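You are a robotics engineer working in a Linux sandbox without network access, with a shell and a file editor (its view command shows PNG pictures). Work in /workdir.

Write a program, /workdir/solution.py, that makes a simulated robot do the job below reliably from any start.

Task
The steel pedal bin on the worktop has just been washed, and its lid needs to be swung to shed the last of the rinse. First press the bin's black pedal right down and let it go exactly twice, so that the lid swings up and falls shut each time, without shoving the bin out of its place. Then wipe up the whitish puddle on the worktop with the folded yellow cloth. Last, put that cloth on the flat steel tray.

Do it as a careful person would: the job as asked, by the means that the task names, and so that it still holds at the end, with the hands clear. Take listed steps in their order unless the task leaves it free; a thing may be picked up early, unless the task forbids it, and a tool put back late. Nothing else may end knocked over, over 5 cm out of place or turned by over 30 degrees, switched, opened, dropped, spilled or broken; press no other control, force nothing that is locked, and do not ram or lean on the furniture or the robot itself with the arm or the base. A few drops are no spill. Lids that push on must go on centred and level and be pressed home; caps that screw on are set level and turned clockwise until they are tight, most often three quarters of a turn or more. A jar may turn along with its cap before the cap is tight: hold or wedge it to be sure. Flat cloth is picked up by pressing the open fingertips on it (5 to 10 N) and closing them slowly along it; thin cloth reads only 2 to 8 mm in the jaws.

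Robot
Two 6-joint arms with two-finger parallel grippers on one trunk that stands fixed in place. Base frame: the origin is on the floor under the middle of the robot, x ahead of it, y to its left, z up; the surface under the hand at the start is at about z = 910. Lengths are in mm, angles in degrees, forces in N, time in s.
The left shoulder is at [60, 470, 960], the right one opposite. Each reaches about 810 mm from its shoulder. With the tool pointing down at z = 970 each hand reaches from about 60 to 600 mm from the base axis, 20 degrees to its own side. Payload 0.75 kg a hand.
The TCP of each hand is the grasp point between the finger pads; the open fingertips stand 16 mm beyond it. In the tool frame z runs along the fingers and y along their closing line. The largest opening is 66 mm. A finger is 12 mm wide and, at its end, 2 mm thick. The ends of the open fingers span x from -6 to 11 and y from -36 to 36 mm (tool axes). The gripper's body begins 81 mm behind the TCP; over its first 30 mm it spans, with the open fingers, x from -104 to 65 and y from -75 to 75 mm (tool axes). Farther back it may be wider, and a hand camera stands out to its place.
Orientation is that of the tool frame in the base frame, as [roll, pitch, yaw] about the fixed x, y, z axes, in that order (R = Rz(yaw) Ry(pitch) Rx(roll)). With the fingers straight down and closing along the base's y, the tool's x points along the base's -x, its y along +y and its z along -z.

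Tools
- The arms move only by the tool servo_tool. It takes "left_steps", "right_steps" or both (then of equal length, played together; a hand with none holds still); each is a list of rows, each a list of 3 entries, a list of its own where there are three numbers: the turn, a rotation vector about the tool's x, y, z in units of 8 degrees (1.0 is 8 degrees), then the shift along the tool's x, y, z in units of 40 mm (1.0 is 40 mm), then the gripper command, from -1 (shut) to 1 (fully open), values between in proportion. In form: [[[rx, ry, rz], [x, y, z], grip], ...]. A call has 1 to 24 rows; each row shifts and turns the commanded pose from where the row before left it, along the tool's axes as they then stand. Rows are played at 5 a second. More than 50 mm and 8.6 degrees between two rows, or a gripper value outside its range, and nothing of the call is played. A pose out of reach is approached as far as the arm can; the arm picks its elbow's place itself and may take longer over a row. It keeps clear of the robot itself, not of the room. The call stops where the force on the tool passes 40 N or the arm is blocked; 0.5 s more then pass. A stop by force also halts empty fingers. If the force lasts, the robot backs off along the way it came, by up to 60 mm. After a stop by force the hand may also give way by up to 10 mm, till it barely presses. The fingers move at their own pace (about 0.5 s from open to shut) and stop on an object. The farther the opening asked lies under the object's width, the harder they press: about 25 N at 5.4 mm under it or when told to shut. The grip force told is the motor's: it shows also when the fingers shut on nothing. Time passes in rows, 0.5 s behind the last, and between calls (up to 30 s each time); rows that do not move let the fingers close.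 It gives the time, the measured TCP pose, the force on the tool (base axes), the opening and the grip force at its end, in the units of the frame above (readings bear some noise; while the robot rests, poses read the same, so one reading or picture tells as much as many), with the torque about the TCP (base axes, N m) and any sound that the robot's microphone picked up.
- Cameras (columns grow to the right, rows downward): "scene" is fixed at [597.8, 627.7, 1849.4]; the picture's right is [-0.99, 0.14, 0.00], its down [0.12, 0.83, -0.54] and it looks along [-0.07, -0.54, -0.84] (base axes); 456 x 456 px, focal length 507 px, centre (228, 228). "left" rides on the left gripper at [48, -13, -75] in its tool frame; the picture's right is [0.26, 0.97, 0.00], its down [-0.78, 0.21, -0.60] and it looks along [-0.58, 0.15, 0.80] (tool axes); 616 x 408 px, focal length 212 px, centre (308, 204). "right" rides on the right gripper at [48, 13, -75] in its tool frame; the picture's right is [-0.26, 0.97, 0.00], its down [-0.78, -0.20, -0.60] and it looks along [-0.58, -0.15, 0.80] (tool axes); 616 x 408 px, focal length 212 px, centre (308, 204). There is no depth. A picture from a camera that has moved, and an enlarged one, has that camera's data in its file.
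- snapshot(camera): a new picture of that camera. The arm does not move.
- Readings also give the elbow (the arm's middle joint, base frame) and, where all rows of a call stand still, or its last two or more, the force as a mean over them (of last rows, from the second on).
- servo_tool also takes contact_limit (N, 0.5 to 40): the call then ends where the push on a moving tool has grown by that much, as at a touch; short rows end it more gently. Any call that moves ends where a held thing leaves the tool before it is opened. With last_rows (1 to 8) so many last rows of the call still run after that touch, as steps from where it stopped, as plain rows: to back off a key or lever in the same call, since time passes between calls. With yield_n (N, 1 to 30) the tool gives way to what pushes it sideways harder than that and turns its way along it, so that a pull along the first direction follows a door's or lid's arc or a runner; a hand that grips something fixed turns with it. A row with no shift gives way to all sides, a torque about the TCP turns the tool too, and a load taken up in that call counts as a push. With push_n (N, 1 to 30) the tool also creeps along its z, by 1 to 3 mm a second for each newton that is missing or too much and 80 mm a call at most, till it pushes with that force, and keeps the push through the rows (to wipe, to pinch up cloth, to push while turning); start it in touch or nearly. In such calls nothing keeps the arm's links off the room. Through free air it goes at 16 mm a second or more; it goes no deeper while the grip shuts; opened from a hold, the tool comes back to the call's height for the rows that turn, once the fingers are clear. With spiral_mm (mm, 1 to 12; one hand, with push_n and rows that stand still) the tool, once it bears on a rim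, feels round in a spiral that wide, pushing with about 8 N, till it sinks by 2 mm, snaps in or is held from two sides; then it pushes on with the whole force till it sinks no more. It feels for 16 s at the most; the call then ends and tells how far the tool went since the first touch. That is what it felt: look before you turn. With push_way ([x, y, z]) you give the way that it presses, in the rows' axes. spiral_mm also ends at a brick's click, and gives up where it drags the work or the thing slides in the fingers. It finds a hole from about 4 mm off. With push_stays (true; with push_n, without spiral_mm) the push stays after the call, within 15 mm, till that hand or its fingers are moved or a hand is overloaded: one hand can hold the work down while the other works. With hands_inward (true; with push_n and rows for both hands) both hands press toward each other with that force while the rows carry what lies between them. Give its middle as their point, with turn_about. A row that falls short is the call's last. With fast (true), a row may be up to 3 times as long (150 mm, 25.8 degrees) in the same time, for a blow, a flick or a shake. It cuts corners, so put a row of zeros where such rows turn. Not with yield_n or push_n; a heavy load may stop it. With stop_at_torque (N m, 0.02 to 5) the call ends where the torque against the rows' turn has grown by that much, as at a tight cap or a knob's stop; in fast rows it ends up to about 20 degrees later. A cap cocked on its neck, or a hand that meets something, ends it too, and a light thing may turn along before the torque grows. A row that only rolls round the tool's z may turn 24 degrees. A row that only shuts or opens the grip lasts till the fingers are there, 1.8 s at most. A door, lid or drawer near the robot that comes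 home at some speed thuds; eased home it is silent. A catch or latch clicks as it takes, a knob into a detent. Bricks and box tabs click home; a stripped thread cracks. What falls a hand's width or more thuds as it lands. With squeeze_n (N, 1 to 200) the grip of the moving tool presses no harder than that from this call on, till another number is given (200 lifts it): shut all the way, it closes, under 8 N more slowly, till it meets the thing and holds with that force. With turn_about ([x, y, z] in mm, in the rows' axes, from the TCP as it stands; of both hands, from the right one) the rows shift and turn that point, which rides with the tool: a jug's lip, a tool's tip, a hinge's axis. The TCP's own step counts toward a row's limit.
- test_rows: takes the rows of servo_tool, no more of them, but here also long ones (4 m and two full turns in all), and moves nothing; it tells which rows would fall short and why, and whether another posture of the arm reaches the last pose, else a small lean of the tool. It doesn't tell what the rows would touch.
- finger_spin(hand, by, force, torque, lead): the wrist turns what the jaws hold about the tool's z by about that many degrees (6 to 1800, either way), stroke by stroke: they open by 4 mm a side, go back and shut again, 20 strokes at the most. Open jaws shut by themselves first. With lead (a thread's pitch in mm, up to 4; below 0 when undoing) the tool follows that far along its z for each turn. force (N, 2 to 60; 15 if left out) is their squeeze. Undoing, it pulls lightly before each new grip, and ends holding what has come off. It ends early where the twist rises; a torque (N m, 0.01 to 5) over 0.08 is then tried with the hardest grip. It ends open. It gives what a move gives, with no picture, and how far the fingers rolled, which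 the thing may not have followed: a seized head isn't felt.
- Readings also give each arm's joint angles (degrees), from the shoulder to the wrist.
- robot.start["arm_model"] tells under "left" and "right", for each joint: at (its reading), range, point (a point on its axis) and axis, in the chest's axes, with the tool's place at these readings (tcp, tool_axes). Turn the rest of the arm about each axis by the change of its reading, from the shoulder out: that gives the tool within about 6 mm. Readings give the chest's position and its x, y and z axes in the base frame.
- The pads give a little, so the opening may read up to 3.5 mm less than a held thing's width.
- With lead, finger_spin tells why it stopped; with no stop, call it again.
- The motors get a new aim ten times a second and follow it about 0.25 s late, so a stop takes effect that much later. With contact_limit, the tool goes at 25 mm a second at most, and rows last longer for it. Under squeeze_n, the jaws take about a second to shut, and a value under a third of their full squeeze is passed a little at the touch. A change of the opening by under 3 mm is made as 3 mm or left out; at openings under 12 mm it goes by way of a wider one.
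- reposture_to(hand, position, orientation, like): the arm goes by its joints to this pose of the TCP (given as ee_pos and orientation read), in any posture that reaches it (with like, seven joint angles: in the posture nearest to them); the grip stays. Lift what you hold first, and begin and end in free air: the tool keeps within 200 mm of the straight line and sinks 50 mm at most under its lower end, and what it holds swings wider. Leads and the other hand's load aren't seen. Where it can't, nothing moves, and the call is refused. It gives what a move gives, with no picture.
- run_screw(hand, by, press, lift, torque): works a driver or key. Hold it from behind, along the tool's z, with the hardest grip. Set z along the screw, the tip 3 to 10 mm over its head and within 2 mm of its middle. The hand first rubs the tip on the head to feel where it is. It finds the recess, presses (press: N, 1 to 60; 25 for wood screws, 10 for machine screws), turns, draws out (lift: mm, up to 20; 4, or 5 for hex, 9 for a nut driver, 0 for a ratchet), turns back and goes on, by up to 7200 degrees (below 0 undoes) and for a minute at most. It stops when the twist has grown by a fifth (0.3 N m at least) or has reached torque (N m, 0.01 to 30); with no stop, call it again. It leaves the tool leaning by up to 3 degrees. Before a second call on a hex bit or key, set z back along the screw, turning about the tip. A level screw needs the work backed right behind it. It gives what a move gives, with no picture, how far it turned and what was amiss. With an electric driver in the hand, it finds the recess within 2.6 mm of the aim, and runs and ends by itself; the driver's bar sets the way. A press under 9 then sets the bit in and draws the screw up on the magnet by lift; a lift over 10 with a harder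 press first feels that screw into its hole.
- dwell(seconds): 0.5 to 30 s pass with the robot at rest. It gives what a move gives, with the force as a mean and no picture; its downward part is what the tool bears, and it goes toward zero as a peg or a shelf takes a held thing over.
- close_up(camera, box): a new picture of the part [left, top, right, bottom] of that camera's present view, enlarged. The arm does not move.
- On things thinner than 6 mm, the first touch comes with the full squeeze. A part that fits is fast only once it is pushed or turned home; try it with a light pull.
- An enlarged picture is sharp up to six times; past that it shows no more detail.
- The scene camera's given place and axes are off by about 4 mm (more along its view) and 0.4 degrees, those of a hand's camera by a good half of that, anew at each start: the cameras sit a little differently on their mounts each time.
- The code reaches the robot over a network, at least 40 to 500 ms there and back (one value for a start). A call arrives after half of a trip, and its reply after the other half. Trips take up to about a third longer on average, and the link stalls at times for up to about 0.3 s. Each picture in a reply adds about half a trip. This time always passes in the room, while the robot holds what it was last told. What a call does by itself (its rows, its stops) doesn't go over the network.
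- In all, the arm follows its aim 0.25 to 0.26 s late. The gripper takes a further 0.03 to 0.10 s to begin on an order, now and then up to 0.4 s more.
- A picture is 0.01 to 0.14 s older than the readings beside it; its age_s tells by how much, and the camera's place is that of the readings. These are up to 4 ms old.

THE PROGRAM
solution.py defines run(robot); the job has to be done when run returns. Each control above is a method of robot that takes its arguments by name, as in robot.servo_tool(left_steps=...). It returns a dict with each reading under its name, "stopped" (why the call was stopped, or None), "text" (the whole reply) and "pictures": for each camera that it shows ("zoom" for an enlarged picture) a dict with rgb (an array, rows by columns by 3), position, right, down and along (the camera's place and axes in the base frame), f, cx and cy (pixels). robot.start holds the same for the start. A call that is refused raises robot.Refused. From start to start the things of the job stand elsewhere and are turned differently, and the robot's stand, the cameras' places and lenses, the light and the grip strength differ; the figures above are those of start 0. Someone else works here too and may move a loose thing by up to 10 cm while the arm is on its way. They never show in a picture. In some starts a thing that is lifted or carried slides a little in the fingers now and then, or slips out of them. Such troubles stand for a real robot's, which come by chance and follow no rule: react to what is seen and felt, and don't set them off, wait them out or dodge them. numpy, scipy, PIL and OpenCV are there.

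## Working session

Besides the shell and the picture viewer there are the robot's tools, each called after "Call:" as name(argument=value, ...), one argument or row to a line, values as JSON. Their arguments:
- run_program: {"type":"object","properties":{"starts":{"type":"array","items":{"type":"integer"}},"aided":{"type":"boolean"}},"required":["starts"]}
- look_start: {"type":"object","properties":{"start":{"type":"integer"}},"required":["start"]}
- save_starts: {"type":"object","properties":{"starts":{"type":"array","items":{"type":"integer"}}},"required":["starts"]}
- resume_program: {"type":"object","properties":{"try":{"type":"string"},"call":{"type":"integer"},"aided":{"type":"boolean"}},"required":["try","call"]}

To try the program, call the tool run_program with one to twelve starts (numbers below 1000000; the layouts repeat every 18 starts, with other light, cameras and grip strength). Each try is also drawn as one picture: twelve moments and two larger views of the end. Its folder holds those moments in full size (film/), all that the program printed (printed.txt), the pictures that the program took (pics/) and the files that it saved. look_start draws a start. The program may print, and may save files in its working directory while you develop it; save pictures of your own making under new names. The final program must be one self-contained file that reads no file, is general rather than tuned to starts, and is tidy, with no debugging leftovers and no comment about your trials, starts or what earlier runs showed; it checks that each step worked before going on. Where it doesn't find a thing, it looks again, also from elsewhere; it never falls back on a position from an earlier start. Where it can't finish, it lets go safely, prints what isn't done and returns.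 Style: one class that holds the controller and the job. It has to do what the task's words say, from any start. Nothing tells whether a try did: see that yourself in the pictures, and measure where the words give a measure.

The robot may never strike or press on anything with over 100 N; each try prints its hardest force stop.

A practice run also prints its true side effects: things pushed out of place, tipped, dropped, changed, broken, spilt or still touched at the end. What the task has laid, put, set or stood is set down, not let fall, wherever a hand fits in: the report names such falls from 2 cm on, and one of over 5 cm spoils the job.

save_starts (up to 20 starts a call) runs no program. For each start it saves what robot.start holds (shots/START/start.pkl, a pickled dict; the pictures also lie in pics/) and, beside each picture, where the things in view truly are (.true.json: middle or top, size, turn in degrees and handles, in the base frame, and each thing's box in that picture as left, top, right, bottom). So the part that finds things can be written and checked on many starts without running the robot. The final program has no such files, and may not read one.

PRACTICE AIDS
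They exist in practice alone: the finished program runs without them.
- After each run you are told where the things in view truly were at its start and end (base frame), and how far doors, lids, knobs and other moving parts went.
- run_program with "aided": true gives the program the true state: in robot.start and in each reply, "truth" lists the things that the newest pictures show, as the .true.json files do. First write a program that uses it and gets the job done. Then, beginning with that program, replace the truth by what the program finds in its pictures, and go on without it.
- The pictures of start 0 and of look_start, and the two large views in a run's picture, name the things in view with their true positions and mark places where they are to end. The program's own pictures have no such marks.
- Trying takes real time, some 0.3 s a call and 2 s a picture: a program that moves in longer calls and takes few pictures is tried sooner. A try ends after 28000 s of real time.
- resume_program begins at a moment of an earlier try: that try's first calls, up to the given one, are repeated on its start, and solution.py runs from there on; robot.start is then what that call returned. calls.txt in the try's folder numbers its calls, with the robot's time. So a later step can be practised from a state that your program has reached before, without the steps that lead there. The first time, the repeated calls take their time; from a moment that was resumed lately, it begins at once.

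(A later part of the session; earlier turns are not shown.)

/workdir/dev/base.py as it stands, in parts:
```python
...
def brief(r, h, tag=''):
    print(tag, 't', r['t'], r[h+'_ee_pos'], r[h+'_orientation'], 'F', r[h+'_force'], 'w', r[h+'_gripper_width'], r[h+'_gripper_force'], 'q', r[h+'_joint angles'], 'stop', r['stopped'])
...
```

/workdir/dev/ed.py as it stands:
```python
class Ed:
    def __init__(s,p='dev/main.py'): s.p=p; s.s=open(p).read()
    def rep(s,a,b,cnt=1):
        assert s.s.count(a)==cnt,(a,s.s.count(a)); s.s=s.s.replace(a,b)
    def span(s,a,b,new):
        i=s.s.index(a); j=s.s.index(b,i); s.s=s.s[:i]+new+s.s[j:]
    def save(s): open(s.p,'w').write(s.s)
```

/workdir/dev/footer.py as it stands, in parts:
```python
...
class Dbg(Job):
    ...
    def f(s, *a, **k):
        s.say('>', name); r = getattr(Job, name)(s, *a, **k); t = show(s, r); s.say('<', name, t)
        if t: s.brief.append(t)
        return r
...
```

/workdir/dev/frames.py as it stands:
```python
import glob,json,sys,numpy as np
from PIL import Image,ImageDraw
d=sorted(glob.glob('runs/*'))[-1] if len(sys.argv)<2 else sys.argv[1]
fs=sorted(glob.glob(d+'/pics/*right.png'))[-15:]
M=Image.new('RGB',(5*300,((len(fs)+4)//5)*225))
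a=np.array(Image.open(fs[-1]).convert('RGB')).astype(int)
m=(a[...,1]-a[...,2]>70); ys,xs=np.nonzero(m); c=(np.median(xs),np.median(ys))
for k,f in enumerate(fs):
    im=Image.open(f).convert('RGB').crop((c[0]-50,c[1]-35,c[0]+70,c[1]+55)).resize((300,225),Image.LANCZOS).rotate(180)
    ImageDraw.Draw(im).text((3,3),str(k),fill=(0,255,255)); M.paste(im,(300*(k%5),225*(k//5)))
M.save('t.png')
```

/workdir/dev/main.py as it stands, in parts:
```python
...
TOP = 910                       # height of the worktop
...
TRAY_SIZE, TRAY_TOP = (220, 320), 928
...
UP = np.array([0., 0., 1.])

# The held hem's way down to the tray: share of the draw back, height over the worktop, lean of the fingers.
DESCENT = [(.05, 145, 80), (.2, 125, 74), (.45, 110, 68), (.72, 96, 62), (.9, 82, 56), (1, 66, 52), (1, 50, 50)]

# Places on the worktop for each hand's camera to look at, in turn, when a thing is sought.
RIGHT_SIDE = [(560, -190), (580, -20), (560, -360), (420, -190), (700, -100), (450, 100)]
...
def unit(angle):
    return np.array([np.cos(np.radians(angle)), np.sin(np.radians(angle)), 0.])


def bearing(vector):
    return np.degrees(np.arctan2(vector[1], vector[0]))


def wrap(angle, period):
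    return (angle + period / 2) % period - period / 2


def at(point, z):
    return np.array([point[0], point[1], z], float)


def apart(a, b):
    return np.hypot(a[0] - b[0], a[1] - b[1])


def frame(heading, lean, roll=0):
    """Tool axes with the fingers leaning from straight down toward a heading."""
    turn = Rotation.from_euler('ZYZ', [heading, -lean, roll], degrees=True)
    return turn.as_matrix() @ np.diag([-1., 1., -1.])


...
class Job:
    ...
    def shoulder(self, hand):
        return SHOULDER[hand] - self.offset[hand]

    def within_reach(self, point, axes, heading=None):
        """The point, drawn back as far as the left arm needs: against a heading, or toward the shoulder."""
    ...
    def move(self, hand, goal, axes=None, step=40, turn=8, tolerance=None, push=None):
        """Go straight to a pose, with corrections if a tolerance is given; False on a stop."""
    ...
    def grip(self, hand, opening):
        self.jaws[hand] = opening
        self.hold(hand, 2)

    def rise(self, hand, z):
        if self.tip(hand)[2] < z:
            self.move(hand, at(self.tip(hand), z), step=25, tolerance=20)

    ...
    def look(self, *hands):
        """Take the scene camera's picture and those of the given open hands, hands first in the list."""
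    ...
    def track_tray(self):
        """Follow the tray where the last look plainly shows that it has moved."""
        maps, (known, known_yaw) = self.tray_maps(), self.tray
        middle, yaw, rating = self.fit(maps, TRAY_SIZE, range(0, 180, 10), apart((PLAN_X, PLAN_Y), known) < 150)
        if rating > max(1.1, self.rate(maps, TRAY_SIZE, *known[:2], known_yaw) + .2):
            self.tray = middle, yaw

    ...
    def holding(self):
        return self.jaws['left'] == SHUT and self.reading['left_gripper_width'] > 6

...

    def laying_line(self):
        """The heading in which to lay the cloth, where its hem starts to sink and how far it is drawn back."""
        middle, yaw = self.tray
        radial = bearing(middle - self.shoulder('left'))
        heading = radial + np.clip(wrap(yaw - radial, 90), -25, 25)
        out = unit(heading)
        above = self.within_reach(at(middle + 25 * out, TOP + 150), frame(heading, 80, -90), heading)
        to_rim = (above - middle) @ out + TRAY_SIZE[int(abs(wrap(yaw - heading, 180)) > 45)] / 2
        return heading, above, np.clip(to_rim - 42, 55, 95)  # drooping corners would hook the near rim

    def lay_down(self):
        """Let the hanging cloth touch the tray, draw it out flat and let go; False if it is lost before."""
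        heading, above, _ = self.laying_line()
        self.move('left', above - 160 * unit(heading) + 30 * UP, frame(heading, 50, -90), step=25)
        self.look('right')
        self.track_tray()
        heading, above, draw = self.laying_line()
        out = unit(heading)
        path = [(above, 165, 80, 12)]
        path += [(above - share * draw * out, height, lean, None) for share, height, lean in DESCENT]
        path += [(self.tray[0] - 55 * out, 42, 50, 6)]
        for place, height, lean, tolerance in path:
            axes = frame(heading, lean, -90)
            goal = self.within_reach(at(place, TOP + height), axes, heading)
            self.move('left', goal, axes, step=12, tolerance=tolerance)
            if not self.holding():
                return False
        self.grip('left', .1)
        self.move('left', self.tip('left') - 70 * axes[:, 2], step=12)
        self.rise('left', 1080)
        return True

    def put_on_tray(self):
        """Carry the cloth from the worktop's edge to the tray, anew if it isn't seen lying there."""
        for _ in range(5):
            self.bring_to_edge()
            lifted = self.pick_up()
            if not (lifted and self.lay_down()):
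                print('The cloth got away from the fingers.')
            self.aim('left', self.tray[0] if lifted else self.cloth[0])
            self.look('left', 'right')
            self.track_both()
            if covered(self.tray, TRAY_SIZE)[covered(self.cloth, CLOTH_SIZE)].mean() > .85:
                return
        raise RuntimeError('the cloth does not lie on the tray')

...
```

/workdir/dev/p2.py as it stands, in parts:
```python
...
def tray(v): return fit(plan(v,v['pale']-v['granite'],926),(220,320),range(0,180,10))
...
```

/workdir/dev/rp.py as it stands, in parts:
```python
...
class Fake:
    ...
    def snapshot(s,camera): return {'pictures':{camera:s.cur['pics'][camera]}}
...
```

Call:
run_program(
  starts=[126,162,159,155,160,157],
  aided=true,
)

```text
start 126: the program ran to its end; ended at 199 s after 136 calls; force stops 0; side effects: none; picture: runs/039_start126/film.png
truly, at the start (base frame, mm): pedal middle [550.0, -150.0, 949.0], turned to -0.0 degrees (shut 0.0, open 6.0); folded cleaning cloth middle [476.0, 197.0, 920.0], turned -95.0 degrees; steel serving tray middle [747.0, 191.0, 919.0], turned -169.0 degrees; microwave door middle [527.0, -914.0, 1064.0], turned to 0.0 degrees (shut 0.0, open 100.0); cutlery drawer middle [553.0, -776.0, 757.0], slid to 0.0 (shut 0.0, open 360.0); towel drawer middle [453.0, 400.0, 757.0], slid to 0.0 (shut 0.0, open 360.0)
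truly, at the end (base frame, mm): pedal middle [550.0, -150.0, 949.0], turned to -0.0 degrees (shut 0.0, open 6.0); folded cleaning cloth middle [742.0, 201.0, 924.0], turned -88.0 degrees; steel serving tray middle [747.0, 191.0, 919.0], turned -169.0 degrees; pedal bin lid middle [699.0, -150.0, 1273.0], turned to -0.0 degrees (shut 0.0, open 94.0); rubbing alcohol bottle cap middle [851.0, 460.0, 1103.0], turned -95.0 degrees; rubbing alcohol bottle middle [851.0, 460.0, 1009.0], turned -95.0 degrees; pedal bin middle [700.0, -150.0, 1082.0], turned -90.0 degrees
truly, parts that move: pedal turns from 0 (shut) to 6 (open) degrees: -0 at the start, -0 to 6.5 on the way, -0 at the end; microwave door turns from 0 (shut) to 100 (open) degrees: 0 at the start, 0 to 0 on the way, 0 at the end; cutlery drawer slides from 0 (shut) to 360 (open) mm: 0 at the start, 0 to 0 on the way, 0 at the end; towel drawer slides from 0 (shut) to 360 (open) mm: 0 at the start, 0 to 0 on the way, 0 at the end; pedal bin lid turns from 0 (shut) to 94 (open) degrees: -0 at the start, -0 to 40.6 on the way, -0 at the end; gadget drawer slides from 0 (shut) to 360 (open) mm: 0 at the start, 0 to 0 on the way, 0 at the end
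Done: the lid swung twice, the puddle is wiped up and the cloth lies on the tray.
tread:ct tread:ct press932 left0 press932 over36/-8 felt9 w21 above15 draw83 |-145,181 |14,164 |13,134 |2,109 |-22,112 |-46,95 |-60,80 |-69,69 |-71,67 |-56,47 |-54,49 |-104,74 |-107,165 share1.00 looks14 t197

start 162: the program ran to its end; ended at 214 s after 139 calls; force stops 0; side effects: none; picture: runs/039_start162/film.png
truly, at the start (base frame, mm): pedal middle [550.0, -150.0, 949.0], turned to -0.0 degrees (shut 0.0, open 6.0); folded cleaning cloth middle [476.0, 197.0, 920.0], turned -95.0 degrees; steel serving tray middle [747.0, 191.0, 919.0], turned -169.0 degrees; microwave door middle [527.0, -914.0, 1064.0], turned to 0.0 degrees (shut 0.0, open 100.0); cutlery drawer middle [553.0, -776.0, 757.0], slid to 0.0 (shut 0.0, open 360.0); towel drawer middle [453.0, 400.0, 757.0], slid to 0.0 (shut 0.0, open 360.0)
truly, at the end (base frame, mm): pedal middle [550.0, -151.0, 949.0], turned to -0.0 degrees (shut 0.0, open 6.0); folded cleaning cloth middle [745.0, 187.0, 924.0], turned -94.0 degrees; steel serving tray middle [747.0, 190.0, 919.0], turned -169.0 degrees; pedal bin lid middle [699.0, -150.0, 1273.0], turned to -0.0 degrees (shut 0.0, open 94.0); rubbing alcohol bottle cap middle [851.0, 460.0, 1103.0], turned -95.0 degrees; rubbing alcohol bottle middle [851.0, 460.0, 1009.0], turned -95.0 degrees; pedal bin middle [700.0, -150.0, 1082.0], turned -90.0 degrees; towel drawer middle [453.0, 400.0, 757.0], slid to 0.0 (shut 0.0, open 360.0)
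truly, parts that move: pedal turns from 0 (shut) to 6 (open) degrees: -0 at the start, -0 to 6.5 on the way, -0 at the end; microwave door turns from 0 (shut) to 100 (open) degrees: 0 at the start, 0 to 0 on the way, 0 at the end; cutlery drawer slides from 0 (shut) to 360 (open) mm: 0 at the start, 0 to 0 on the way, 0 at the end; towel drawer slides from 0 (shut) to 360 (open) mm: 0 at the start, 0 to 0 on the way, 0 at the end; pedal bin lid turns from 0 (shut) to 94 (open) degrees: -0 at the start, -0 to 43 on the way, -0 at the end; gadget drawer slides from 0 (shut) to 360 (open) mm: 0 at the start, 0 to 0 on the way, 0 at the end
Done: the lid swung twice, the puddle is wiped up and the cloth lies on the tray.
tread:ct tread:ct press932 left0 press932 over32/-7 felt13 w20 above13 draw81 |-146,179 |9,162 |10,153 |-0,99 |-23,105 |-46,97 |-60,78 |-67,70 |-68,70 |-59,46 |-56,42 |-54,42 |-104,67 |-106,172 share1.00 looks14 t211

start 159: the program ran to its end; ended at 197 s after 156 calls; force stops 0; side effects: none; picture: runs/039_start159/film.png
truly, at the start (base frame, mm): pedal middle [550.0, -150.0, 949.0], turned to -0.0 degrees (shut 0.0, open 6.0); folded cleaning cloth middle [329.0, 342.0, 920.0], turned -105.0 degrees; steel serving tray middle [649.0, 326.0, 919.0], turned 170.0 degrees; microwave door middle [527.0, -914.0, 1064.0], turned to 0.0 degrees (shut 0.0, open 100.0); towel drawer middle [453.0, 400.0, 757.0], slid to 0.0 (shut 0.0, open 360.0); cutlery drawer middle [553.0, -776.0, 757.0], slid to 0.0 (shut 0.0, open 360.0)
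truly, at the end (base frame, mm): pedal middle [550.0, -150.0, 949.0], turned to -0.0 degrees (shut 0.0, open 6.0); folded cleaning cloth middle [642.0, 332.0, 924.0], turned -103.0 degrees; steel serving tray middle [649.0, 326.0, 919.0], turned 170.0 degrees; rubbing alcohol bottle cap middle [760.0, 556.0, 1103.0], turned -95.0 degrees; pedal bin lid middle [699.0, -150.0, 1273.0], turned to -0.0 degrees (shut 0.0, open 94.0); rubbing alcohol bottle middle [760.0, 556.0, 1009.0], turned -95.0 degrees; towel drawer middle [453.0, 400.0, 757.0], slid to 0.0 (shut 0.0, open 360.0); pedal bin middle [700.0, -150.0, 1082.0], turned -90.0 degrees
truly, parts that move: pedal turns from 0 (shut) to 6 (open) degrees: -0 at the start, -0 to 6.5 on the way, -0 at the end; microwave door turns from 0 (shut) to 100 (open) degrees: 0 at the start, 0 to 0 on the way, 0 at the end; towel drawer slides from 0 (shut) to 360 (open) mm: 0 at the start, 0 to 0 on the way, 0 at the end; cutlery drawer slides from 0 (shut) to 360 (open) mm: 0 at the start, 0 to 0 on the way, 0 at the end; pedal bin lid turns from 0 (shut) to 94 (open) degrees: -0 at the start, -0 to 41.3 on the way, -0 at the end; gadget drawer slides from 0 (shut) to 360 (open) mm: 0 at the start, 0 to 0 on the way, 0 at the end
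Done: the lid swung twice, the puddle is wiped up and the cloth lies on the tray.
tread:ct tread:ct press932 left0 press932 press931 over34/-7 felt20 w20 above25 draw93 |-136,179 |-26,169 |24,165 |23,153 |9,110 |-15,102 |-41,97 |-45,94 |-68,68 |-70,66 |-60,40 |-58,40 |-108,74 |-112,165 share1.00 looks16 t196

start 155: the program ran to its end; ended at 164 s after 141 calls; force stops 0; side effects: none; picture: runs/039_start155/film.png
truly, at the start (base frame, mm): pedal middle [550.0, -150.0, 949.0], turned to -0.0 degrees (shut 0.0, open 6.0); folded cleaning cloth middle [473.0, 288.0, 920.0], turned 123.0 degrees; steel serving tray middle [836.0, 289.0, 919.0], turned 88.0 degrees; microwave door middle [528.0, -913.0, 1064.0], turned to 0.0 degrees (shut 0.0, open 100.0); cutlery drawer middle [553.0, -776.0, 757.0], slid to 0.0 (shut 0.0, open 360.0)
truly, at the end (base frame, mm): pedal middle [550.0, -150.0, 949.0], turned to -0.0 degrees (shut 0.0, open 6.0); folded cleaning cloth middle [812.0, 297.0, 924.0], turned 88.0 degrees; steel serving tray middle [836.0, 289.0, 919.0], turned 88.0 degrees; pedal bin lid middle [699.0, -150.0, 1273.0], turned to -0.0 degrees (shut 0.0, open 94.0); rubbing alcohol bottle cap middle [933.0, 460.0, 1103.0], turned -95.0 degrees; rubbing alcohol bottle middle [933.0, 460.0, 1009.0], turned -95.0 degrees; pedal bin middle [700.0, -150.0, 1082.0], turned -90.0 degrees
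truly, parts that move: pedal turns from 0 (shut) to 6 (open) degrees: -0 at the start, -0 to 6.5 on the way, -0 at the end; microwave door turns from 0 (shut) to 100 (open) degrees: 0 at the start, 0 to 0 on the way, 0 at the end; cutlery drawer slides from 0 (shut) to 360 (open) mm: 0 at the start, 0 to 0 on the way, 0 at the end; towel drawer slides from 0 (shut) to 360 (open) mm: 0 at the start, 0 to 0 on the way, 0 at the end; pedal bin lid turns from 0 (shut) to 94 (open) degrees: -0 at the start, -0 to 47.7 on the way, -0 at the end; gadget drawer slides from 0 (shut) to 360 (open) mm: 0 at the start, 0 to 0 on the way, 0 at the end
Done: the lid swung twice, the puddle is wiped up and the cloth lies on the tray.
tread:ct tread:ct press930 left0 press930 over36/5 felt21 w20 above-21 draw95 |-184,187 |-21,164 |-22,141 |-37,104 |-64,110 |-90,98 |-107,83 |-116,71 |-119,66 |-67,43 |-66,43 |-117,65 |-121,176 share1.00 looks14 t163

start 160: the program ran to its end; ended at 153 s after 137 calls; force stops 0; side effects: none; picture: runs/039_start160/film.png
truly, at the start (base frame, mm): pedal middle [550.0, -150.0, 949.0], turned to -0.0 degrees (shut 0.0, open 6.0); folded cleaning cloth middle [461.0, 230.0, 920.0], turned 152.0 degrees; steel serving tray middle [792.0, 289.0, 919.0], turned -162.0 degrees; microwave door middle [527.0, -914.0, 1064.0], turned to 0.0 degrees (shut 0.0, open 100.0); cutlery drawer middle [553.0, -776.0, 757.0], slid to 0.0 (shut 0.0, open 360.0)
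truly, at the end (base frame, mm): pedal middle [550.0, -150.0, 949.0], turned to -0.0 degrees (shut 0.0, open 6.0); folded cleaning cloth middle [794.0, 281.0, 924.0], turned -169.0 degrees; steel serving tray middle [792.0, 289.0, 919.0], turned -162.0 degrees; rubbing alcohol bottle cap middle [760.0, 540.0, 1103.0], turned -95.0 degrees; rubbing alcohol bottle middle [760.0, 540.0, 1009.0], turned -95.0 degrees; pedal bin lid middle [699.0, -150.0, 1273.0], turned to -0.0 degrees (shut 0.0, open 94.0); pedal bin middle [700.0, -150.0, 1082.0], turned -90.0 degrees
truly, parts that move: pedal turns from 0 (shut) to 6 (open) degrees: -0 at the start, -0 to 6.5 on the way, -0 at the end; microwave door turns from 0 (shut) to 100 (open) degrees: 0 at the start, 0 to 0 on the way, 0 at the end; cutlery drawer slides from 0 (shut) to 360 (open) mm: 0 at the start, 0 to 0 on the way, 0 at the end; pedal bin lid turns from 0 (shut) to 94 (open) degrees: -0 at the start, -0 to 48 on the way, -0 at the end
Done: the lid swung twice, the puddle is wiped up and the cloth lies on the tray.
tread:ct tread:ct press930 left0 press931 over35/-8 felt19 w21 above-7 draw61 |-166,185 |-13,161 |-7,151 |-16,102 |-33,100 |-51,97 |-64,79 |-71,73 |-69,73 |-56,40 |-54,41 |-103,63 |-108,180 share1.00 looks14 t152

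start 157: the program ran to its end; ended at 177 s after 154 calls; force stops 0; side effects: none; picture: runs/039_start157/film.png
truly, at the start (base frame, mm): pedal middle [550.0, -100.0, 949.0], turned to -0.0 degrees (shut 0.0, open 6.0); folded cleaning cloth middle [376.0, 260.0, 920.0], turned -41.0 degrees; steel serving tray middle [777.0, 293.0, 919.0], turned 21.0 degrees; microwave door middle [527.0, -864.0, 1064.0], turned to 0.0 degrees (shut 0.0, open 100.0); cutlery drawer middle [553.0, -726.0, 757.0], slid to 0.0 (shut 0.0, open 360.0); towel drawer middle [453.0, 450.0, 757.0], slid to 0.0 (shut 0.0, open 360.0)
truly, at the end (base frame, mm): pedal middle [550.0, -100.0, 949.0], turned to -0.0 degrees (shut 0.0, open 6.0); folded cleaning cloth middle [780.0, 296.0, 924.0], turned 9.0 degrees; steel serving tray middle [777.0, 293.0, 919.0], turned 21.0 degrees; rubbing alcohol bottle cap middle [760.0, 560.0, 1103.0], turned -95.0 degrees; rubbing alcohol bottle middle [760.0, 560.0, 1009.0], turned -95.0 degrees; pedal bin lid middle [699.0, -100.0, 1273.0], turned to -0.0 degrees (shut 0.0, open 94.0); pedal bin middle [700.0, -100.0, 1082.0], turned -90.0 degrees; towel drawer middle [453.0, 450.0, 757.0], slid to 0.0 (shut 0.0, open 360.0)
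truly, parts that move: pedal turns from 0 (shut) to 6 (open) degrees: -0 at the start, -0 to 6.5 on the way, -0 at the end; microwave door turns from 0 (shut) to 100 (open) degrees: 0 at the start, 0 to 0 on the way, 0 at the end; cutlery drawer slides from 0 (shut) to 360 (open) mm: 0 at the start, 0 to 0 on the way, 0 at the end; towel drawer slides from 0 (shut) to 360 (open) mm: 0 at the start, 0 to 0 on the way, 0 at the end; pedal bin lid turns from 0 (shut) to 94 (open) degrees: -0 at the start, -0 to 37 on the way, -0 at the end; gadget drawer slides from 0 (shut) to 360 (open) mm: 0 at the start, 0 to 0 on the way, 0 at the end
Done: the lid swung twice, the puddle is wiped up and the cloth lies on the tray.
tread:ct tread:ct press931 left0 press931 press931 over34/-4 felt8 w21 above11 draw79 |-149,181 |6,163 |9,153 |-1,99 |-24,104 |-46,96 |-61,77 |-68,71 |-71,68 |-56,49 |-54,44 |-54,44 |-103,66 |-107,172 share1.00 looks17 t177
```

```bash
cd /workdir && grep -A18 '> lay_down' runs/039_start159/log.txt | cut -c1-150; tail -36 runs/039_start159/calls.txt | grep -v snapshot | head -8; python dev/frames.py runs/039_start159
```

```text
t167 > lay_down
t169     play left 9 None [ 520.  333. 1089.] F [-12.   3.  -4.] w 19.7 {'thud', 'click'} 
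t169 look 14 ('right',) [array([-14.,  10.])] edge 247.5
t169   fit (220, 320) [655. 306.] 167 1.57
t173     play left 14 None [ 628.  313. 1079.] F [-13.   3.   4.] w 19.7 {'thud', 'click'} 
t175     play left 5 None [ 676.  301. 1075.] F [-15.   3.  -0.] w 19.7 {'thud', 'click'} 
t177     play left 2 None [ 677.  302. 1063.] F [ 2. -0.  6.] w 19.7 {'thud', 'click'} 
t178     play left 3 None [ 663.  306. 1020.] F [11. -3. -3.] w 19.7 {'thud', 'click'} 
t180     play left 3 None [ 639.  313. 1012.] F [17. -4. -5.] w 19.7 {'thud', 'click'} 
t181     play left 3 None [ 613.  316. 1007.] F [15. -3. -6.] w 19.7 {'thud', 'click'} 
t183     play left 2 None [ 609.  316. 1004.] F [14. -3. -6.] w 19.7 {'thud', 'click'} 
t184     play left 3 None [587. 317. 978.] F [16. -6. -5.] w 19.7 {'thud', 'click'} 
t186     play left 2 None [585. 319. 976.] F [ 2. -2.  3.] w 19.7 {'thud', 'click'} 
t187     play left 3 None [595. 320. 950.] F [-14.   4.   3.] w 19.7 {'thud', 'click'} 
t189     play left 2 None [596. 319. 950.] F [-13.   4.   1.] w 36.7 {'thud', 'click'} 
t191     play left 6 None [549. 332. 984.] F [14. -2. -4.] w 36.7 {'thud', 'click'} 
t192     play left 4 None [ 545.  331. 1075.] F [ 2. -1. -8.] w 36.7 {'thud', 'click'} 
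t192 < lay_down 
t196     play left 12 None [ 532.  335. 1157.] F [-20.   4. -16.] w 65.8 {'thud', 'click'} 
121 164.0 s servo_tool
122 166.7 s servo_tool
123 169.3 s servo_tool
125 169.7 s close_up
127 173.3 s servo_tool
129 175.3 s servo_tool
131 176.6 s servo_tool
133 178.2 s servo_tool
```

View /workdir/t.png

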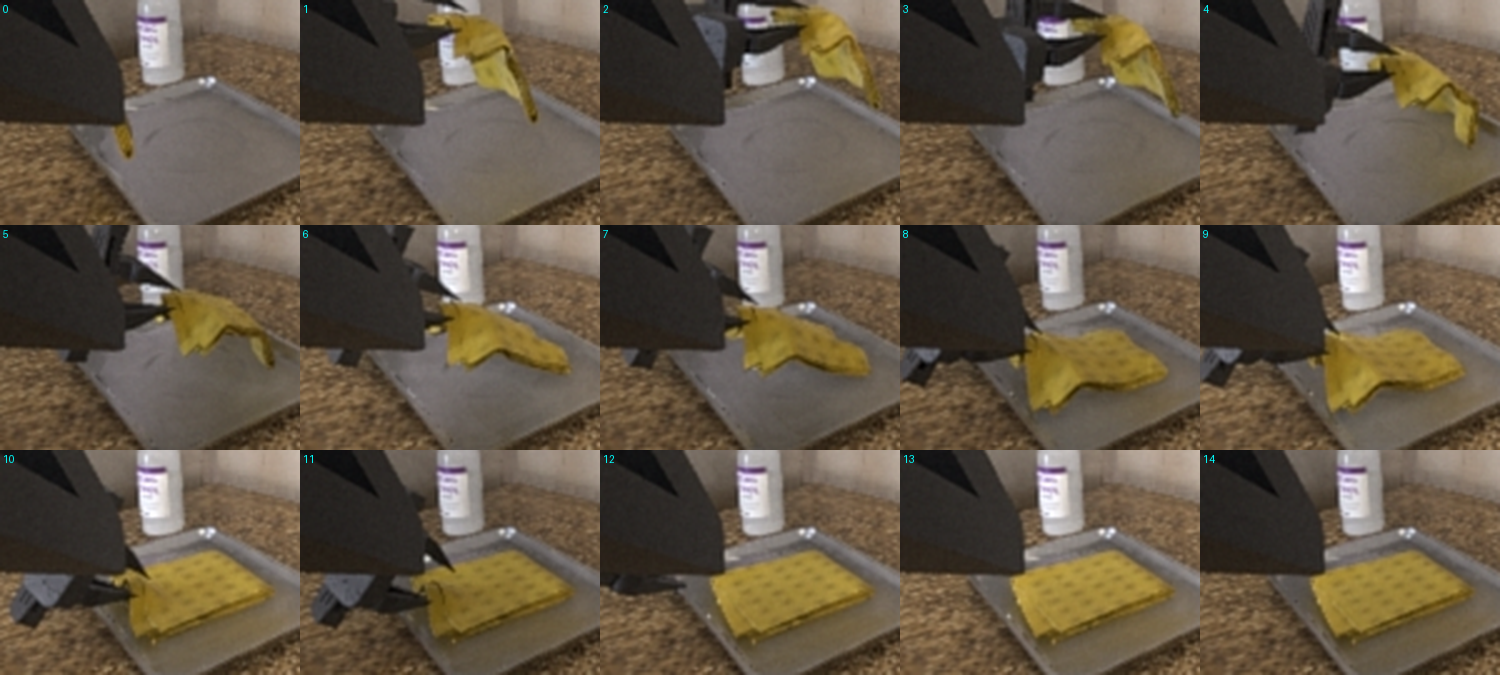

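```bash
cd /workdir && (sed '/^def run(robot)/,$d' dev/main.py; cat <<'EOF'
def run(robot):
    print(robot.start['stopped'], robot.start['text'][:900])
EOF
) > solution.py
```

```text
(no output)
```

Call:
resume_program(
  try="runs/039_start159",
  call=127,
)

```text
start 159: the program ran to its end; ended at 173 s after 0 calls; force stops 0; side effects: spare rag is still touched; picture: runs/040_start159/film.png
truly, at the start (base frame, mm): pedal middle [550.0, -150.0, 949.0], turned to -0.0 degrees (shut 0.0, open 6.0); folded cleaning cloth middle [329.0, 342.0, 920.0], turned -105.0 degrees; steel serving tray middle [649.0, 326.0, 919.0], turned 170.0 degrees; microwave door middle [527.0, -914.0, 1064.0], turned to 0.0 degrees (shut 0.0, open 100.0); towel drawer middle [453.0, 400.0, 757.0], slid to 0.0 (shut 0.0, open 360.0); cutlery drawer middle [553.0, -776.0, 757.0], slid to 0.0 (shut 0.0, open 360.0)
truly, at the end (base frame, mm): pedal middle [550.0, -150.0, 949.0], turned to -0.0 degrees (shut 0.0, open 6.0); folded cleaning cloth middle [635.0, 326.0, 1017.0], turned -103.0 degrees; steel serving tray middle [649.0, 326.0, 919.0], turned 170.0 degrees; rubbing alcohol bottle cap middle [760.0, 556.0, 1103.0], turned -95.0 degrees; rubbing alcohol bottle middle [760.0, 556.0, 1009.0], turned -95.0 degrees; pedal bin lid middle [699.0, -150.0, 1273.0], turned to -0.0 degrees (shut 0.0, open 94.0); towel drawer middle [453.0, 400.0, 757.0], slid to 0.0 (shut 0.0, open 360.0); pedal bin middle [700.0, -150.0, 1082.0], turned -90.0 degrees
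truly, parts that move: pedal turns from 0 (shut) to 6 (open) degrees: -0 at the start, -0 to 6.5 on the way, -0 at the end; microwave door turns from 0 (shut) to 100 (open) degrees: 0 at the start, 0 to 0 on the way, 0 at the end; towel drawer slides from 0 (shut) to 360 (open) mm: 0 at the start, 0 to 0 on the way, 0 at the end; cutlery drawer slides from 0 (shut) to 360 (open) mm: 0 at the start, 0 to 0 on the way, 0 at the end; pedal bin lid turns from 0 (shut) to 94 (open) degrees: -0 at the start, -0 to 41.3 on the way, -0 at the end; gadget drawer slides from 0 (shut) to 360 (open) mm: 0 at the start, 0 to 0 on the way, 0 at the end
None t: 173.3
left_ee_pos: [599.8, 331.7, 1085.0]
left_orientation: [110.3, 0.4, 79.2]
left_force: [-12.9, 3.2, 2.7]
left_wrist_torque: [0.12, 0.09, 0.41]
left_gripper_width: 19.7
left_gripper_force: 32.7
left_joint angles: [16.1, 5.3, 0.0, 103.9, -76.7, 5.0, -11.1]
left_elbow: [144.2, 446.1, 1252.7]
left hand out of reach, approached as far as the arm can: row 10 (row 10: the arm can't take that pose from this posture; short by 7.0 mm and 1.0 degrees)
right_ee_pos: [339.5, -141.1, 1217.9]
right_orientation: [-179.4, 46.3, -130.1]
right_force: [0.3, 0.8, 0.9]
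right_wrist_torque: [0.0, -0.03, 0.03]
right_gripper_width: 66.0
right_gripper_force: 0.0
right_joint angles: [49.9, -11.0, 0.0, 83.6, -0.7, 61.2, 0.3]
right_elbow: [60.9, -469.0, 1266.1]
left joints allow a turn about the tool's z of: [180.0, -190.0]
chest position: [0.1, -0.1, 959.9]
chest axes: [[1.0, 0.0, 0.0], [0.0, 1.0, 0.0], [0.0,
```

```bash
cd /workdir && python - <<'EOF'
import sys; sys.path.insert(0,'dev')
from ed import Ed
e=Ed()
e.span("# The held hem's way down","# Places on the worktop",'''# The held hem's way down to the tray: the share of its drawing back, and its height over the worktop.
DESCENT = [(0, 165), (.05, 145), (.2, 125), (.45, 110), (.72, 96), (.9, 82), (1, 66), (1, 50)]

''')
e.span('    def laying_line(self):','    def put_on_tray(self):','''    def laying_line(self):
        """The heading in which to lay the cloth, and the hem's place and the fingers' lean to begin with."""
        middle, yaw = self.tray
        radial = bearing(middle - self.shoulder('left'))
        heading = radial + np.clip(wrap(yaw - radial, 90), -25, 25)
        wanted = at(middle + 25 * unit(heading), TOP + 150)
        for lean in range(62, 81, 2):  # no more than the reach needs, as a straight wrist follows badly
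            above = self.within_reach(wanted, frame(heading, lean, -90), heading)
            if apart(above, wanted) < 1:
                break
        return heading, above, lean

    def lay_down(self):
        """Let the hanging cloth touch the tray, draw it out flat and let go; False if it is lost before."""
        heading, above, _ = self.laying_line()
        self.move('left', above - 160 * unit(heading) + 30 * UP, frame(heading, 50, -90), step=25)
        self.look('right')
        self.track_tray()
        heading, above, first_lean = self.laying_line()
        (middle, yaw), out = self.tray, unit(heading)
        to_rim = (above - middle) @ out + TRAY_SIZE[int(abs(wrap(yaw - heading, 180)) > 45)] / 2
        draw = np.clip(to_rim - 42, 55, 95)  # any farther, and the drooping corners hook the near rim
        path = [(above - share * draw * out, height, first_lean + share * (50 - first_lean), None if share else 12)
                for share, height in DESCENT]
        for place, height, lean, tolerance in path + [(middle - 55 * out, 42, 50, 6)]:
            axes = frame(heading, lean, -90)
            goal = self.within_reach(at(place, TOP + height), axes, heading)
            self.move('left', goal, axes, step=12, tolerance=tolerance)
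            if not self.holding():
                return False
        self.grip('left', .1)
        self.move('left', self.tip('left') - 70 * axes[:, 2], step=12)
        self.rise('left', 1080)
        return True

''')
e.save()
EOF
cat > dev/watch.py <<'EOF'

_play = Dbg.play
def play(s, hand, rows, push=None):
    ok = _play(s, hand, rows, push)
    names = [f.name for f in traceback.extract_stack()]
    if 'out of reach' in s.reading['text']:
        line = [l for l in s.reading['text'].split('\n') if 'out of reach' in l][0]
        s.brief.append(f"\nSHORT {names[-4:-1]} {len(rows)} {line[line.index(':'):]} {s.reading[hand + '_joint angles']}\n")
    if 'lay_down' in names:
        t = s.robot.snapshot(camera='right')
        h, above, lean = s.laying_line(); out = unit(h)
        tr = {('T' if 'tray' in x['name'] else 'C'): x for x in t.get('truth', []) if 'tray' in x['name'] or 'cloth' in x['name']}
        if 'T' in tr and not hasattr(s, 'T0'):
            s.T0 = np.array(tr['T']['centre']); s.brief.append(f'above{(above - s.tray[0]) @ out:.0f} lean{lean:.0f}')
        tip = s.tip('left')
        line = f"|{(tip - s.tray[0]) @ out:.0f},{tip[2] - TOP:.0f},w{s.reading['left_joint angles'][5]:.0f}"
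        if 'T' in tr and abs((tr['T']['centre'] - s.T0) @ out) > .9: line += f"T{(tr['T']['centre'] - s.T0) @ out:.0f}"
        s.brief.append(line)
    return ok
Dbg.play = play
EOF
cat dev/main.py dev/footer.py dev/watch.py > solution.py
```

```text
(no output)
```

Call:
run_program(
  starts=[159,150,165,152,156,158,126,163],
  aided=true,
)

```text
start 159: the program ran to its end; ended at 180 s after 143 calls; force stops 0; side effects: none; picture: runs/041_start159/film.png
truly, at the start (base frame, mm): pedal middle [550.0, -150.0, 949.0], turned to -0.0 degrees (shut 0.0, open 6.0); folded cleaning cloth middle [329.0, 342.0, 920.0], turned -105.0 degrees; steel serving tray middle [649.0, 326.0, 919.0], turned 170.0 degrees; microwave door middle [527.0, -914.0, 1064.0], turned to 0.0 degrees (shut 0.0, open 100.0); towel drawer middle [453.0, 400.0, 757.0], slid to 0.0 (shut 0.0, open 360.0); cutlery drawer middle [553.0, -776.0, 757.0], slid to 0.0 (shut 0.0, open 360.0)
truly, at the end (base frame, mm): pedal middle [550.0, -150.0, 949.0], turned to -0.0 degrees (shut 0.0, open 6.0); folded cleaning cloth middle [647.0, 325.0, 924.0], turned -104.0 degrees; steel serving tray middle [649.0, 326.0, 919.0], turned 170.0 degrees; rubbing alcohol bottle cap middle [760.0, 556.0, 1103.0], turned -95.0 degrees; pedal bin lid middle [699.0, -150.0, 1273.0], turned to -0.0 degrees (shut 0.0, open 94.0); rubbing alcohol bottle middle [760.0, 556.0, 1009.0], turned -95.0 degrees; towel drawer middle [453.0, 400.0, 757.0], slid to 0.0 (shut 0.0, open 360.0); pedal bin middle [700.0, -150.0, 1082.0], turned -90.0 degrees
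truly, parts that move: pedal turns from 0 (shut) to 6 (open) degrees: -0 at the start, -0 to 6.5 on the way, -0 at the end; microwave door turns from 0 (shut) to 100 (open) degrees: 0 at the start, 0 to 0 on the way, 0 at the end; towel drawer slides from 0 (shut) to 360 (open) mm: 0 at the start, 0 to 0 on the way, 0 at the end; cutlery drawer slides from 0 (shut) to 360 (open) mm: 0 at the start, 0 to 0 on the way, 0 at the end; pedal bin lid turns from 0 (shut) to 94 (open) degrees: -0 at the start, -0 to 42.9 on the way, -0 at the end; gadget drawer slides from 0 (shut) to 360 (open) mm: 0 at the start, 0 to 0 on the way, 0 at the end
Done: the lid swung twice, the puddle is wiped up and the cloth lies on the tray.
tread:ct tread:ct press932 left0 press932 over35/-7 felt21 w20 above25 lean62 |-138,175,w34 |24,172,w19 |24,152,w15 |8,112,w14 |-15,101,w14 |-42,98,w15 |-61,81,w15 |-68,68,w14 |-68,66,w11 |-61,39,w10 |-54,41,w10 |-53,41,w11 |-100,76,w16 |-103,162,w33 share1.00 looks14 t179

start 150: the program ran to its end; ended at 198 s after 146 calls; force stops 0; side effects: none; picture: runs/041_start150/film.png
truly, at the start (base frame, mm): pedal middle [600.0, -300.0, 949.0], turned to -0.0 degrees (shut 0.0, open 6.0); folded cleaning cloth middle [391.0, 216.0, 920.0], turned 24.0 degrees; steel serving tray middle [726.0, 161.0, 919.0], turned -24.0 degrees; microwave door middle [577.0, -1064.0, 1064.0], turned to 0.0 degrees (shut 0.0, open 100.0); towel drawer middle [503.0, 250.0, 757.0], slid to 0.0 (shut 0.0, open 360.0)
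truly, at the end (base frame, mm): pedal middle [600.0, -300.0, 949.0], turned to -0.0 degrees (shut 0.0, open 6.0); folded cleaning cloth middle [728.0, 151.0, 924.0], turned -26.0 degrees; steel serving tray middle [726.0, 161.0, 919.0], turned -24.0 degrees; rubbing alcohol bottle cap middle [810.0, 472.0, 1103.0], turned -95.0 degrees; rubbing alcohol bottle middle [810.0, 472.0, 1009.0], turned -95.0 degrees; pedal bin lid middle [749.0, -300.0, 1273.0], turned to -0.0 degrees (shut 0.0, open 94.0)
truly, parts that move: pedal turns from 0 (shut) to 6 (open) degrees: -0 at the start, -0 to 6.5 on the way, -0 at the end; microwave door turns from 0 (shut) to 100 (open) degrees: 0 at the start, 0 to 0 on the way, 0 at the end; towel drawer slides from 0 (shut) to 360 (open) mm: 0 at the start, 0 to 0 on the way, 0 at the end; pedal bin lid turns from 0 (shut) to 94 (open) degrees: -0 at the start, -0 to 43.4 on the way, -0 at the end; gadget drawer slides from 0 (shut) to 360 (open) mm: 0 at the start, 0 to 0 on the way, 0 at the end
Done: the lid swung twice, the puddle is wiped up and the cloth lies on the tray.
tread:ct tread:ct press931 left0 press931 over32/6 felt10 w21 above25 lean76 |-136,182,w40 |22,165,w15 |23,152,w12 |9,94,w12 |-16,110,w18 |-42,97,w24 |-59,84,w27 |-68,66,w28 |-69,60,w26 |-58,53,w26 |-56,41,w26 |-56,41,w26 |-105,69,w25 |-107,163,w43 share1.00 looks17 t196

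start 165: the program ran to its end; ended at 203 s after 157 calls; force stops 0; side effects: none; picture: runs/041_start165/film.png
truly, at the start (base frame, mm): pedal middle [550.0, -150.0, 949.0], turned to -0.0 degrees (shut 0.0, open 6.0); folded cleaning cloth middle [349.0, 312.0, 920.0], turned -45.0 degrees; steel serving tray middle [694.0, 225.0, 919.0], turned 77.0 degrees; microwave door middle [527.0, -914.0, 1064.0], turned to 0.0 degrees (shut 0.0, open 100.0); cutlery drawer middle [553.0, -776.0, 757.0], slid to 0.0 (shut 0.0, open 360.0); towel drawer middle [453.0, 400.0, 757.0], slid to 0.0 (shut 0.0, open 360.0)
truly, at the end (base frame, mm): pedal middle [550.0, -150.0, 949.0], turned to -0.0 degrees (shut 0.0, open 6.0); folded cleaning cloth middle [701.0, 218.0, 924.0], turned -102.0 degrees; steel serving tray middle [694.0, 225.0, 919.0], turned 77.0 degrees; rubbing alcohol bottle cap middle [760.0, 491.0, 1103.0], turned -95.0 degrees; pedal bin lid middle [699.0, -150.0, 1273.0], turned to -0.0 degrees (shut 0.0, open 94.0); rubbing alcohol bottle middle [760.0, 491.0, 1009.0], turned -95.0 degrees; pedal bin middle [700.0, -150.0, 1082.0], turned -90.0 degrees
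truly, parts that move: pedal turns from 0 (shut) to 6 (open) degrees: -0 at the start, -0 to 6.5 on the way, -0 at the end; microwave door turns from 0 (shut) to 100 (open) degrees: 0 at the start, 0 to 0 on the way, 0 at the end; cutlery drawer slides from 0 (shut) to 360 (open) mm: 0 at the start, 0 to 0 on the way, 0 at the end; towel drawer slides from 0 (shut) to 360 (open) mm: 0 at the start, 0 to 0 on the way, 0 at the end; pedal bin lid turns from 0 (shut) to 94 (open) degrees: -0 at the start, -0 to 41.5 on the way, -0 at the end; gadget drawer slides from 0 (shut) to 360 (open) mm: 0 at the start, 0 to 0 on the way, 0 at the end
Done: the lid swung twice, the puddle is wiped up and the cloth lies on the tray.
tread:ct tread:ct press930 left0 press930 press929 over33/9 felt15 w22 above25 lean62 |-138,190,w40 |28,167,w33 |24,122,w28 |8,122,w27 |-19,112,w26 |-43,95,w26 |-60,84,w26 |-71,65,w25 |-70,65,w22 |-58,47,w22 |-54,43,w22 |-54,43,w22 |-103,72,w24 |-105,163,w40 share1.00 looks16 t201

start 152: the program ran to its end; ended at 190 s after 140 calls; force stops 0; side effects: none; picture: runs/041_start152/film.png
truly, at the start (base frame, mm): pedal middle [550.0, -150.0, 949.0], turned to -0.0 degrees (shut 0.0, open 6.0); folded cleaning cloth middle [404.0, 372.0, 920.0], turned 171.0 degrees; steel serving tray middle [773.0, 237.0, 919.0], turned 61.0 degrees
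truly, at the end (base frame, mm): pedal middle [550.0, -150.0, 949.0], turned to -0.0 degrees (shut 0.0, open 6.0); folded cleaning cloth middle [770.0, 236.0, 924.0], turned 154.0 degrees; steel serving tray middle [773.0, 237.0, 919.0], turned 61.0 degrees; rubbing alcohol bottle cap middle [828.0, 460.0, 1103.0], turned -95.0 degrees; pedal bin lid middle [699.0, -150.0, 1273.0], turned to -0.0 degrees (shut 0.0, open 94.0); rubbing alcohol bottle middle [828.0, 460.0, 1009.0], turned -95.0 degrees; pedal bin middle [700.0, -150.0, 1082.0], turned -90.0 degrees
truly, parts that move: pedal turns from 0 (shut) to 6 (open) degrees: -0 at the start, -0 to 6.5 on the way, -0 at the end; pedal bin lid turns from 0 (shut) to 94 (open) degrees: -0 at the start, -0 to 41.1 on the way, -0 at the end
Done: the lid swung twice, the puddle is wiped up and the cloth lies on the tray.
tread:ct tread:ct press932 left0 press931 over35/-7 felt19 w21 above25 lean80 |-134,177,w44 |21,164,w17 |23,154,w15 |8,89,w16 |-17,113,w20 |-44,96,w26 |-61,82,w31 |-69,69,w32 |-71,59,w30 |-57,55,w30 |-54,43,w31 |-54,43,w31 |-103,68,w30 |-106,164,w47 share1.00 looks14 t189

start 156: the program ran to its end; ended at 245 s after 151 calls; force stops 0; side effects: none; picture: runs/041_start156/film.png
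truly, at the start (base frame, mm): pedal middle [550.0, -150.0, 949.0], turned to -0.0 degrees (shut 0.0, open 6.0); folded cleaning cloth middle [372.0, 419.0, 920.0], turned -109.0 degrees; steel serving tray middle [775.0, 397.0, 919.0], turned 95.0 degrees
truly, at the end (base frame, mm): pedal middle [550.0, -150.0, 949.0], turned to -0.0 degrees (shut 0.0, open 6.0); folded cleaning cloth middle [773.0, 388.0, 924.0], turned -87.0 degrees; steel serving tray middle [775.0, 397.0, 919.0], turned 95.0 degrees; rubbing alcohol bottle cap middle [760.0, 603.0, 1103.0], turned -95.0 degrees; rubbing alcohol bottle middle [760.0, 603.0, 1009.0], turned -95.0 degrees; pedal bin lid middle [699.0, -150.0, 1273.0], turned to -0.0 degrees (shut 0.0, open 94.0); pedal bin middle [700.0, -150.0, 1082.0], turned -90.0 degrees
truly, parts that move: pedal turns from 0 (shut) to 6 (open) degrees: -0 at the start, -0 to 6.5 on the way, -0 at the end; pedal bin lid turns from 0 (shut) to 94 (open) degrees: -0 at the start, -0 to 41.3 on the way, -0 at the end
Done: the lid swung twice, the puddle is wiped up and the cloth lies on the tray.
tread:ct tread:ct press931 left0 press931 press930 over36/-7 felt11 w20 above25 lean68 |-138,178,w42 |28,164,w29 |25,115,w25 |7,127,w24 |-18,113,w25 |-43,96,w28 |-60,82,w29 |-72,66,w28 |-71,65,w27 |-57,49,w26 |-54,43,w26 |-53,44,w27 |-102,70,w28 |-104,165,w44 share1.00 looks16 t242

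start 158: the program ran to its end; ended at 183 s after 146 calls; force stops 0; side effects: none; picture: runs/041_start158/film.png
truly, at the start (base frame, mm): pedal middle [550.0, -250.0, 949.0], turned to -0.0 degrees (shut 0.0, open 6.0); folded cleaning cloth middle [346.0, 251.0, 920.0], turned 97.0 degrees; steel serving tray middle [707.0, 206.0, 919.0], turned 122.0 degrees; microwave door middle [528.0, -1013.0, 1064.0], turned to 0.0 degrees (shut 0.0, open 100.0); cutlery drawer middle [553.0, -876.0, 757.0], slid to 0.0 (shut 0.0, open 360.0)
truly, at the end (base frame, mm): pedal middle [550.0, -250.0, 949.0], turned to -0.0 degrees (shut 0.0, open 6.0); folded cleaning cloth middle [699.0, 202.0, 924.0], turned 42.0 degrees; steel serving tray middle [707.0, 206.0, 919.0], turned 122.0 degrees; rubbing alcohol bottle cap middle [760.0, 462.0, 1103.0], turned -95.0 degrees; rubbing alcohol bottle middle [760.0, 462.0, 1009.0], turned -95.0 degrees; pedal bin lid middle [699.0, -250.0, 1273.0], turned to -0.0 degrees (shut 0.0, open 94.0); pedal bin middle [700.0, -250.0, 1082.0], turned -90.0 degrees
truly, parts that move: pedal turns from 0 (shut) to 6 (open) degrees: -0 at the start, -0 to 6.5 on the way, -0 at the end; microwave door turns from 0 (shut) to 100 (open) degrees: 0 at the start, 0 to 0 on the way, 0 at the end; cutlery drawer slides from 0 (shut) to 360 (open) mm: 0 at the start, 0 to 0 on the way, 0 at the end; towel drawer slides from 0 (shut) to 360 (open) mm: 0 at the start, 0 to 0 on the way, 0 at the end; pedal bin lid turns from 0 (shut) to 94 (open) degrees: -0 at the start, -0 to 48 on the way, -0 at the end; gadget drawer slides from 0 (shut) to 360 (open) mm: 0 at the start, 0 to 0 on the way, 0 at the end
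Done: the lid swung twice, the puddle is wiped up and the cloth lies on the tray.
tread:ct tread:ct press929 left0 press929 over37/0 felt7 w21 above25 lean70 |-138,183,w56 |22,165,w40 |23,144,w38 |10,99,w36 |-16,113,w39 |-42,97,w42 |-59,83,w42 |-68,70,w42 |-70,60,w40 |-58,50,w40 |-55,43,w40 |-53,42,w40 |-103,68,w43 |-106,164,w57 share1.00 looks17 t182

start 126: the program ran to its end; ended at 199 s after 136 calls; force stops 0; side effects: none; picture: runs/041_start126/film.png
truly, at the start (base frame, mm): pedal middle [550.0, -150.0, 949.0], turned to -0.0 degrees (shut 0.0, open 6.0); folded cleaning cloth middle [476.0, 197.0, 920.0], turned -95.0 degrees; steel serving tray middle [747.0, 191.0, 919.0], turned -169.0 degrees; microwave door middle [527.0, -914.0, 1064.0], turned to 0.0 degrees (shut 0.0, open 100.0); cutlery drawer middle [553.0, -776.0, 757.0], slid to 0.0 (shut 0.0, open 360.0); towel drawer middle [453.0, 400.0, 757.0], slid to 0.0 (shut 0.0, open 360.0)
truly, at the end (base frame, mm): pedal middle [550.0, -150.0, 949.0], turned to -0.0 degrees (shut 0.0, open 6.0); folded cleaning cloth middle [750.0, 198.0, 924.0], turned -89.0 degrees; steel serving tray middle [747.0, 191.0, 919.0], turned -169.0 degrees; pedal bin lid middle [699.0, -150.0, 1273.0], turned to -0.0 degrees (shut 0.0, open 94.0); rubbing alcohol bottle cap middle [851.0, 460.0, 1103.0], turned -95.0 degrees; rubbing alcohol bottle middle [851.0, 460.0, 1009.0], turned -95.0 degrees; pedal bin middle [700.0, -150.0, 1082.0], turned -90.0 degrees
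truly, parts that move: pedal turns from 0 (shut) to 6 (open) degrees: -0 at the start, -0 to 6.5 on the way, -0 at the end; microwave door turns from 0 (shut) to 100 (open) degrees: 0 at the start, 0 to 0 on the way, 0 at the end; cutlery drawer slides from 0 (shut) to 360 (open) mm: 0 at the start, 0 to 0 on the way, 0 at the end; towel drawer slides from 0 (shut) to 360 (open) mm: 0 at the start, 0 to 0 on the way, 0 at the end; pedal bin lid turns from 0 (shut) to 94 (open) degrees: -0 at the start, -0 to 42 on the way, -0 at the end; gadget drawer slides from 0 (shut) to 360 (open) mm: 0 at the start, 0 to 0 on the way, 0 at the end
Done: the lid swung twice, the puddle is wiped up and the cloth lies on the tray.
tread:ct tread:ct press932 left0 press933 over35/-9 felt9 w20 above15 lean80 |-146,178,w57 |13,163,w36 |13,142,w34 |2,103,w34 |-22,111,w37 |-45,97,w42 |-60,82,w44 |-67,66,w45 |-69,59,w44 |-59,57,w43 |-54,43,w43 |-53,43,w43 |-103,67,w45 |-107,170,w60 share1.00 looks14 t197

start 163: the program ran to its end; ended at 184 s after 156 calls; force stops 0; side effects: none; picture: runs/041_start163/film.png
truly, at the start (base frame, mm): pedal middle [550.0, -150.0, 949.0], turned to -0.0 degrees (shut 0.0, open 6.0); folded cleaning cloth middle [403.0, 472.0, 920.0], turned 57.0 degrees; steel serving tray middle [725.0, 248.0, 919.0], turned 175.0 degrees; microwave door middle [527.0, -914.0, 1064.0], turned to 0.0 degrees (shut 0.0, open 100.0); cutlery drawer middle [553.0, -776.0, 757.0], slid to 0.0 (shut 0.0, open 360.0)
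truly, at the end (base frame, mm): pedal middle [550.0, -150.0, 949.0], turned to -0.0 degrees (shut 0.0, open 6.0); folded cleaning cloth middle [716.0, 237.0, 924.0], turned -8.0 degrees; steel serving tray middle [725.0, 248.0, 919.0], turned 175.0 degrees; pedal bin lid middle [699.0, -150.0, 1273.0], turned to -0.0 degrees (shut 0.0, open 94.0); rubbing alcohol bottle cap middle [760.0, 582.0, 1103.0], turned -95.0 degrees; rubbing alcohol bottle middle [760.0, 582.0, 1009.0], turned -95.0 degrees; pedal bin middle [700.0, -150.0, 1082.0], turned -90.0 degrees
truly, parts that move: pedal turns from 0 (shut) to 6 (open) degrees: -0 at the start, -0 to 6.5 on the way, -0 at the end; microwave door turns from 0 (shut) to 100 (open) degrees: 0 at the start, 0 to 0 on the way, 0 at the end; cutlery drawer slides from 0 (shut) to 360 (open) mm: 0 at the start, 0 to 0 on the way, 0 at the end; pedal bin lid turns from 0 (shut) to 94 (open) degrees: -0 at the start, -0 to 42.7 on the way, -0 at the end; towel drawer slides from 0 (shut) to 360 (open) mm: 0 at the start, 0 to 0 on the way, 0 at the end
Done: the lid swung twice, the puddle is wiped up and the cloth lies on the tray.
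tread:ct tread:ct press928 left0 press930 press929 over34/9 felt14 w22 above25 lean62 |-141,185,w44 |28,165,w38 |26,128,w34 |8,117,w32 |-18,111,w30 |-41,100,w31 |-60,80,w31 |-67,67,w30 |-68,63,w28 |-59,51,w27 |-55,42,w27 |-54,42,w28 |-103,70,w30 |-106,163,w45 share1.00 looks16 t184
```

```bash
cd /workdir && cp dev/main.py solution.py && md5sum solution.py && python -m pyflakes solution.py 2>&1 | head; awk 'length>120' solution.py | wc -l; grep -n "truth\|open(\|pickle" solution.py; ls runs | sed 's/.*start//' | sort -n | uniq | tr '\n' ' '
```

```text
5d9c28ef3da70d98da3b6d86a0f8e099  solution.py
python3.13: No module named pyflakes
0
0 2 4 8 11 13 19 24 25 26 41 42 47 49 100 101 102 103 104 105 106 107 108 109 110 111 112 113 114 115 116 117 119 120 121 122 123 124 125 126 127 128 129 130 131 132 133 134 135 136 137 138 139 140 141 142 143 144 145 146 147 148 149 150 151 152 153 154 155 156 157 158 159 160 161 162 163 164 165 5006 7019 31340 48211 90210 777777 
```

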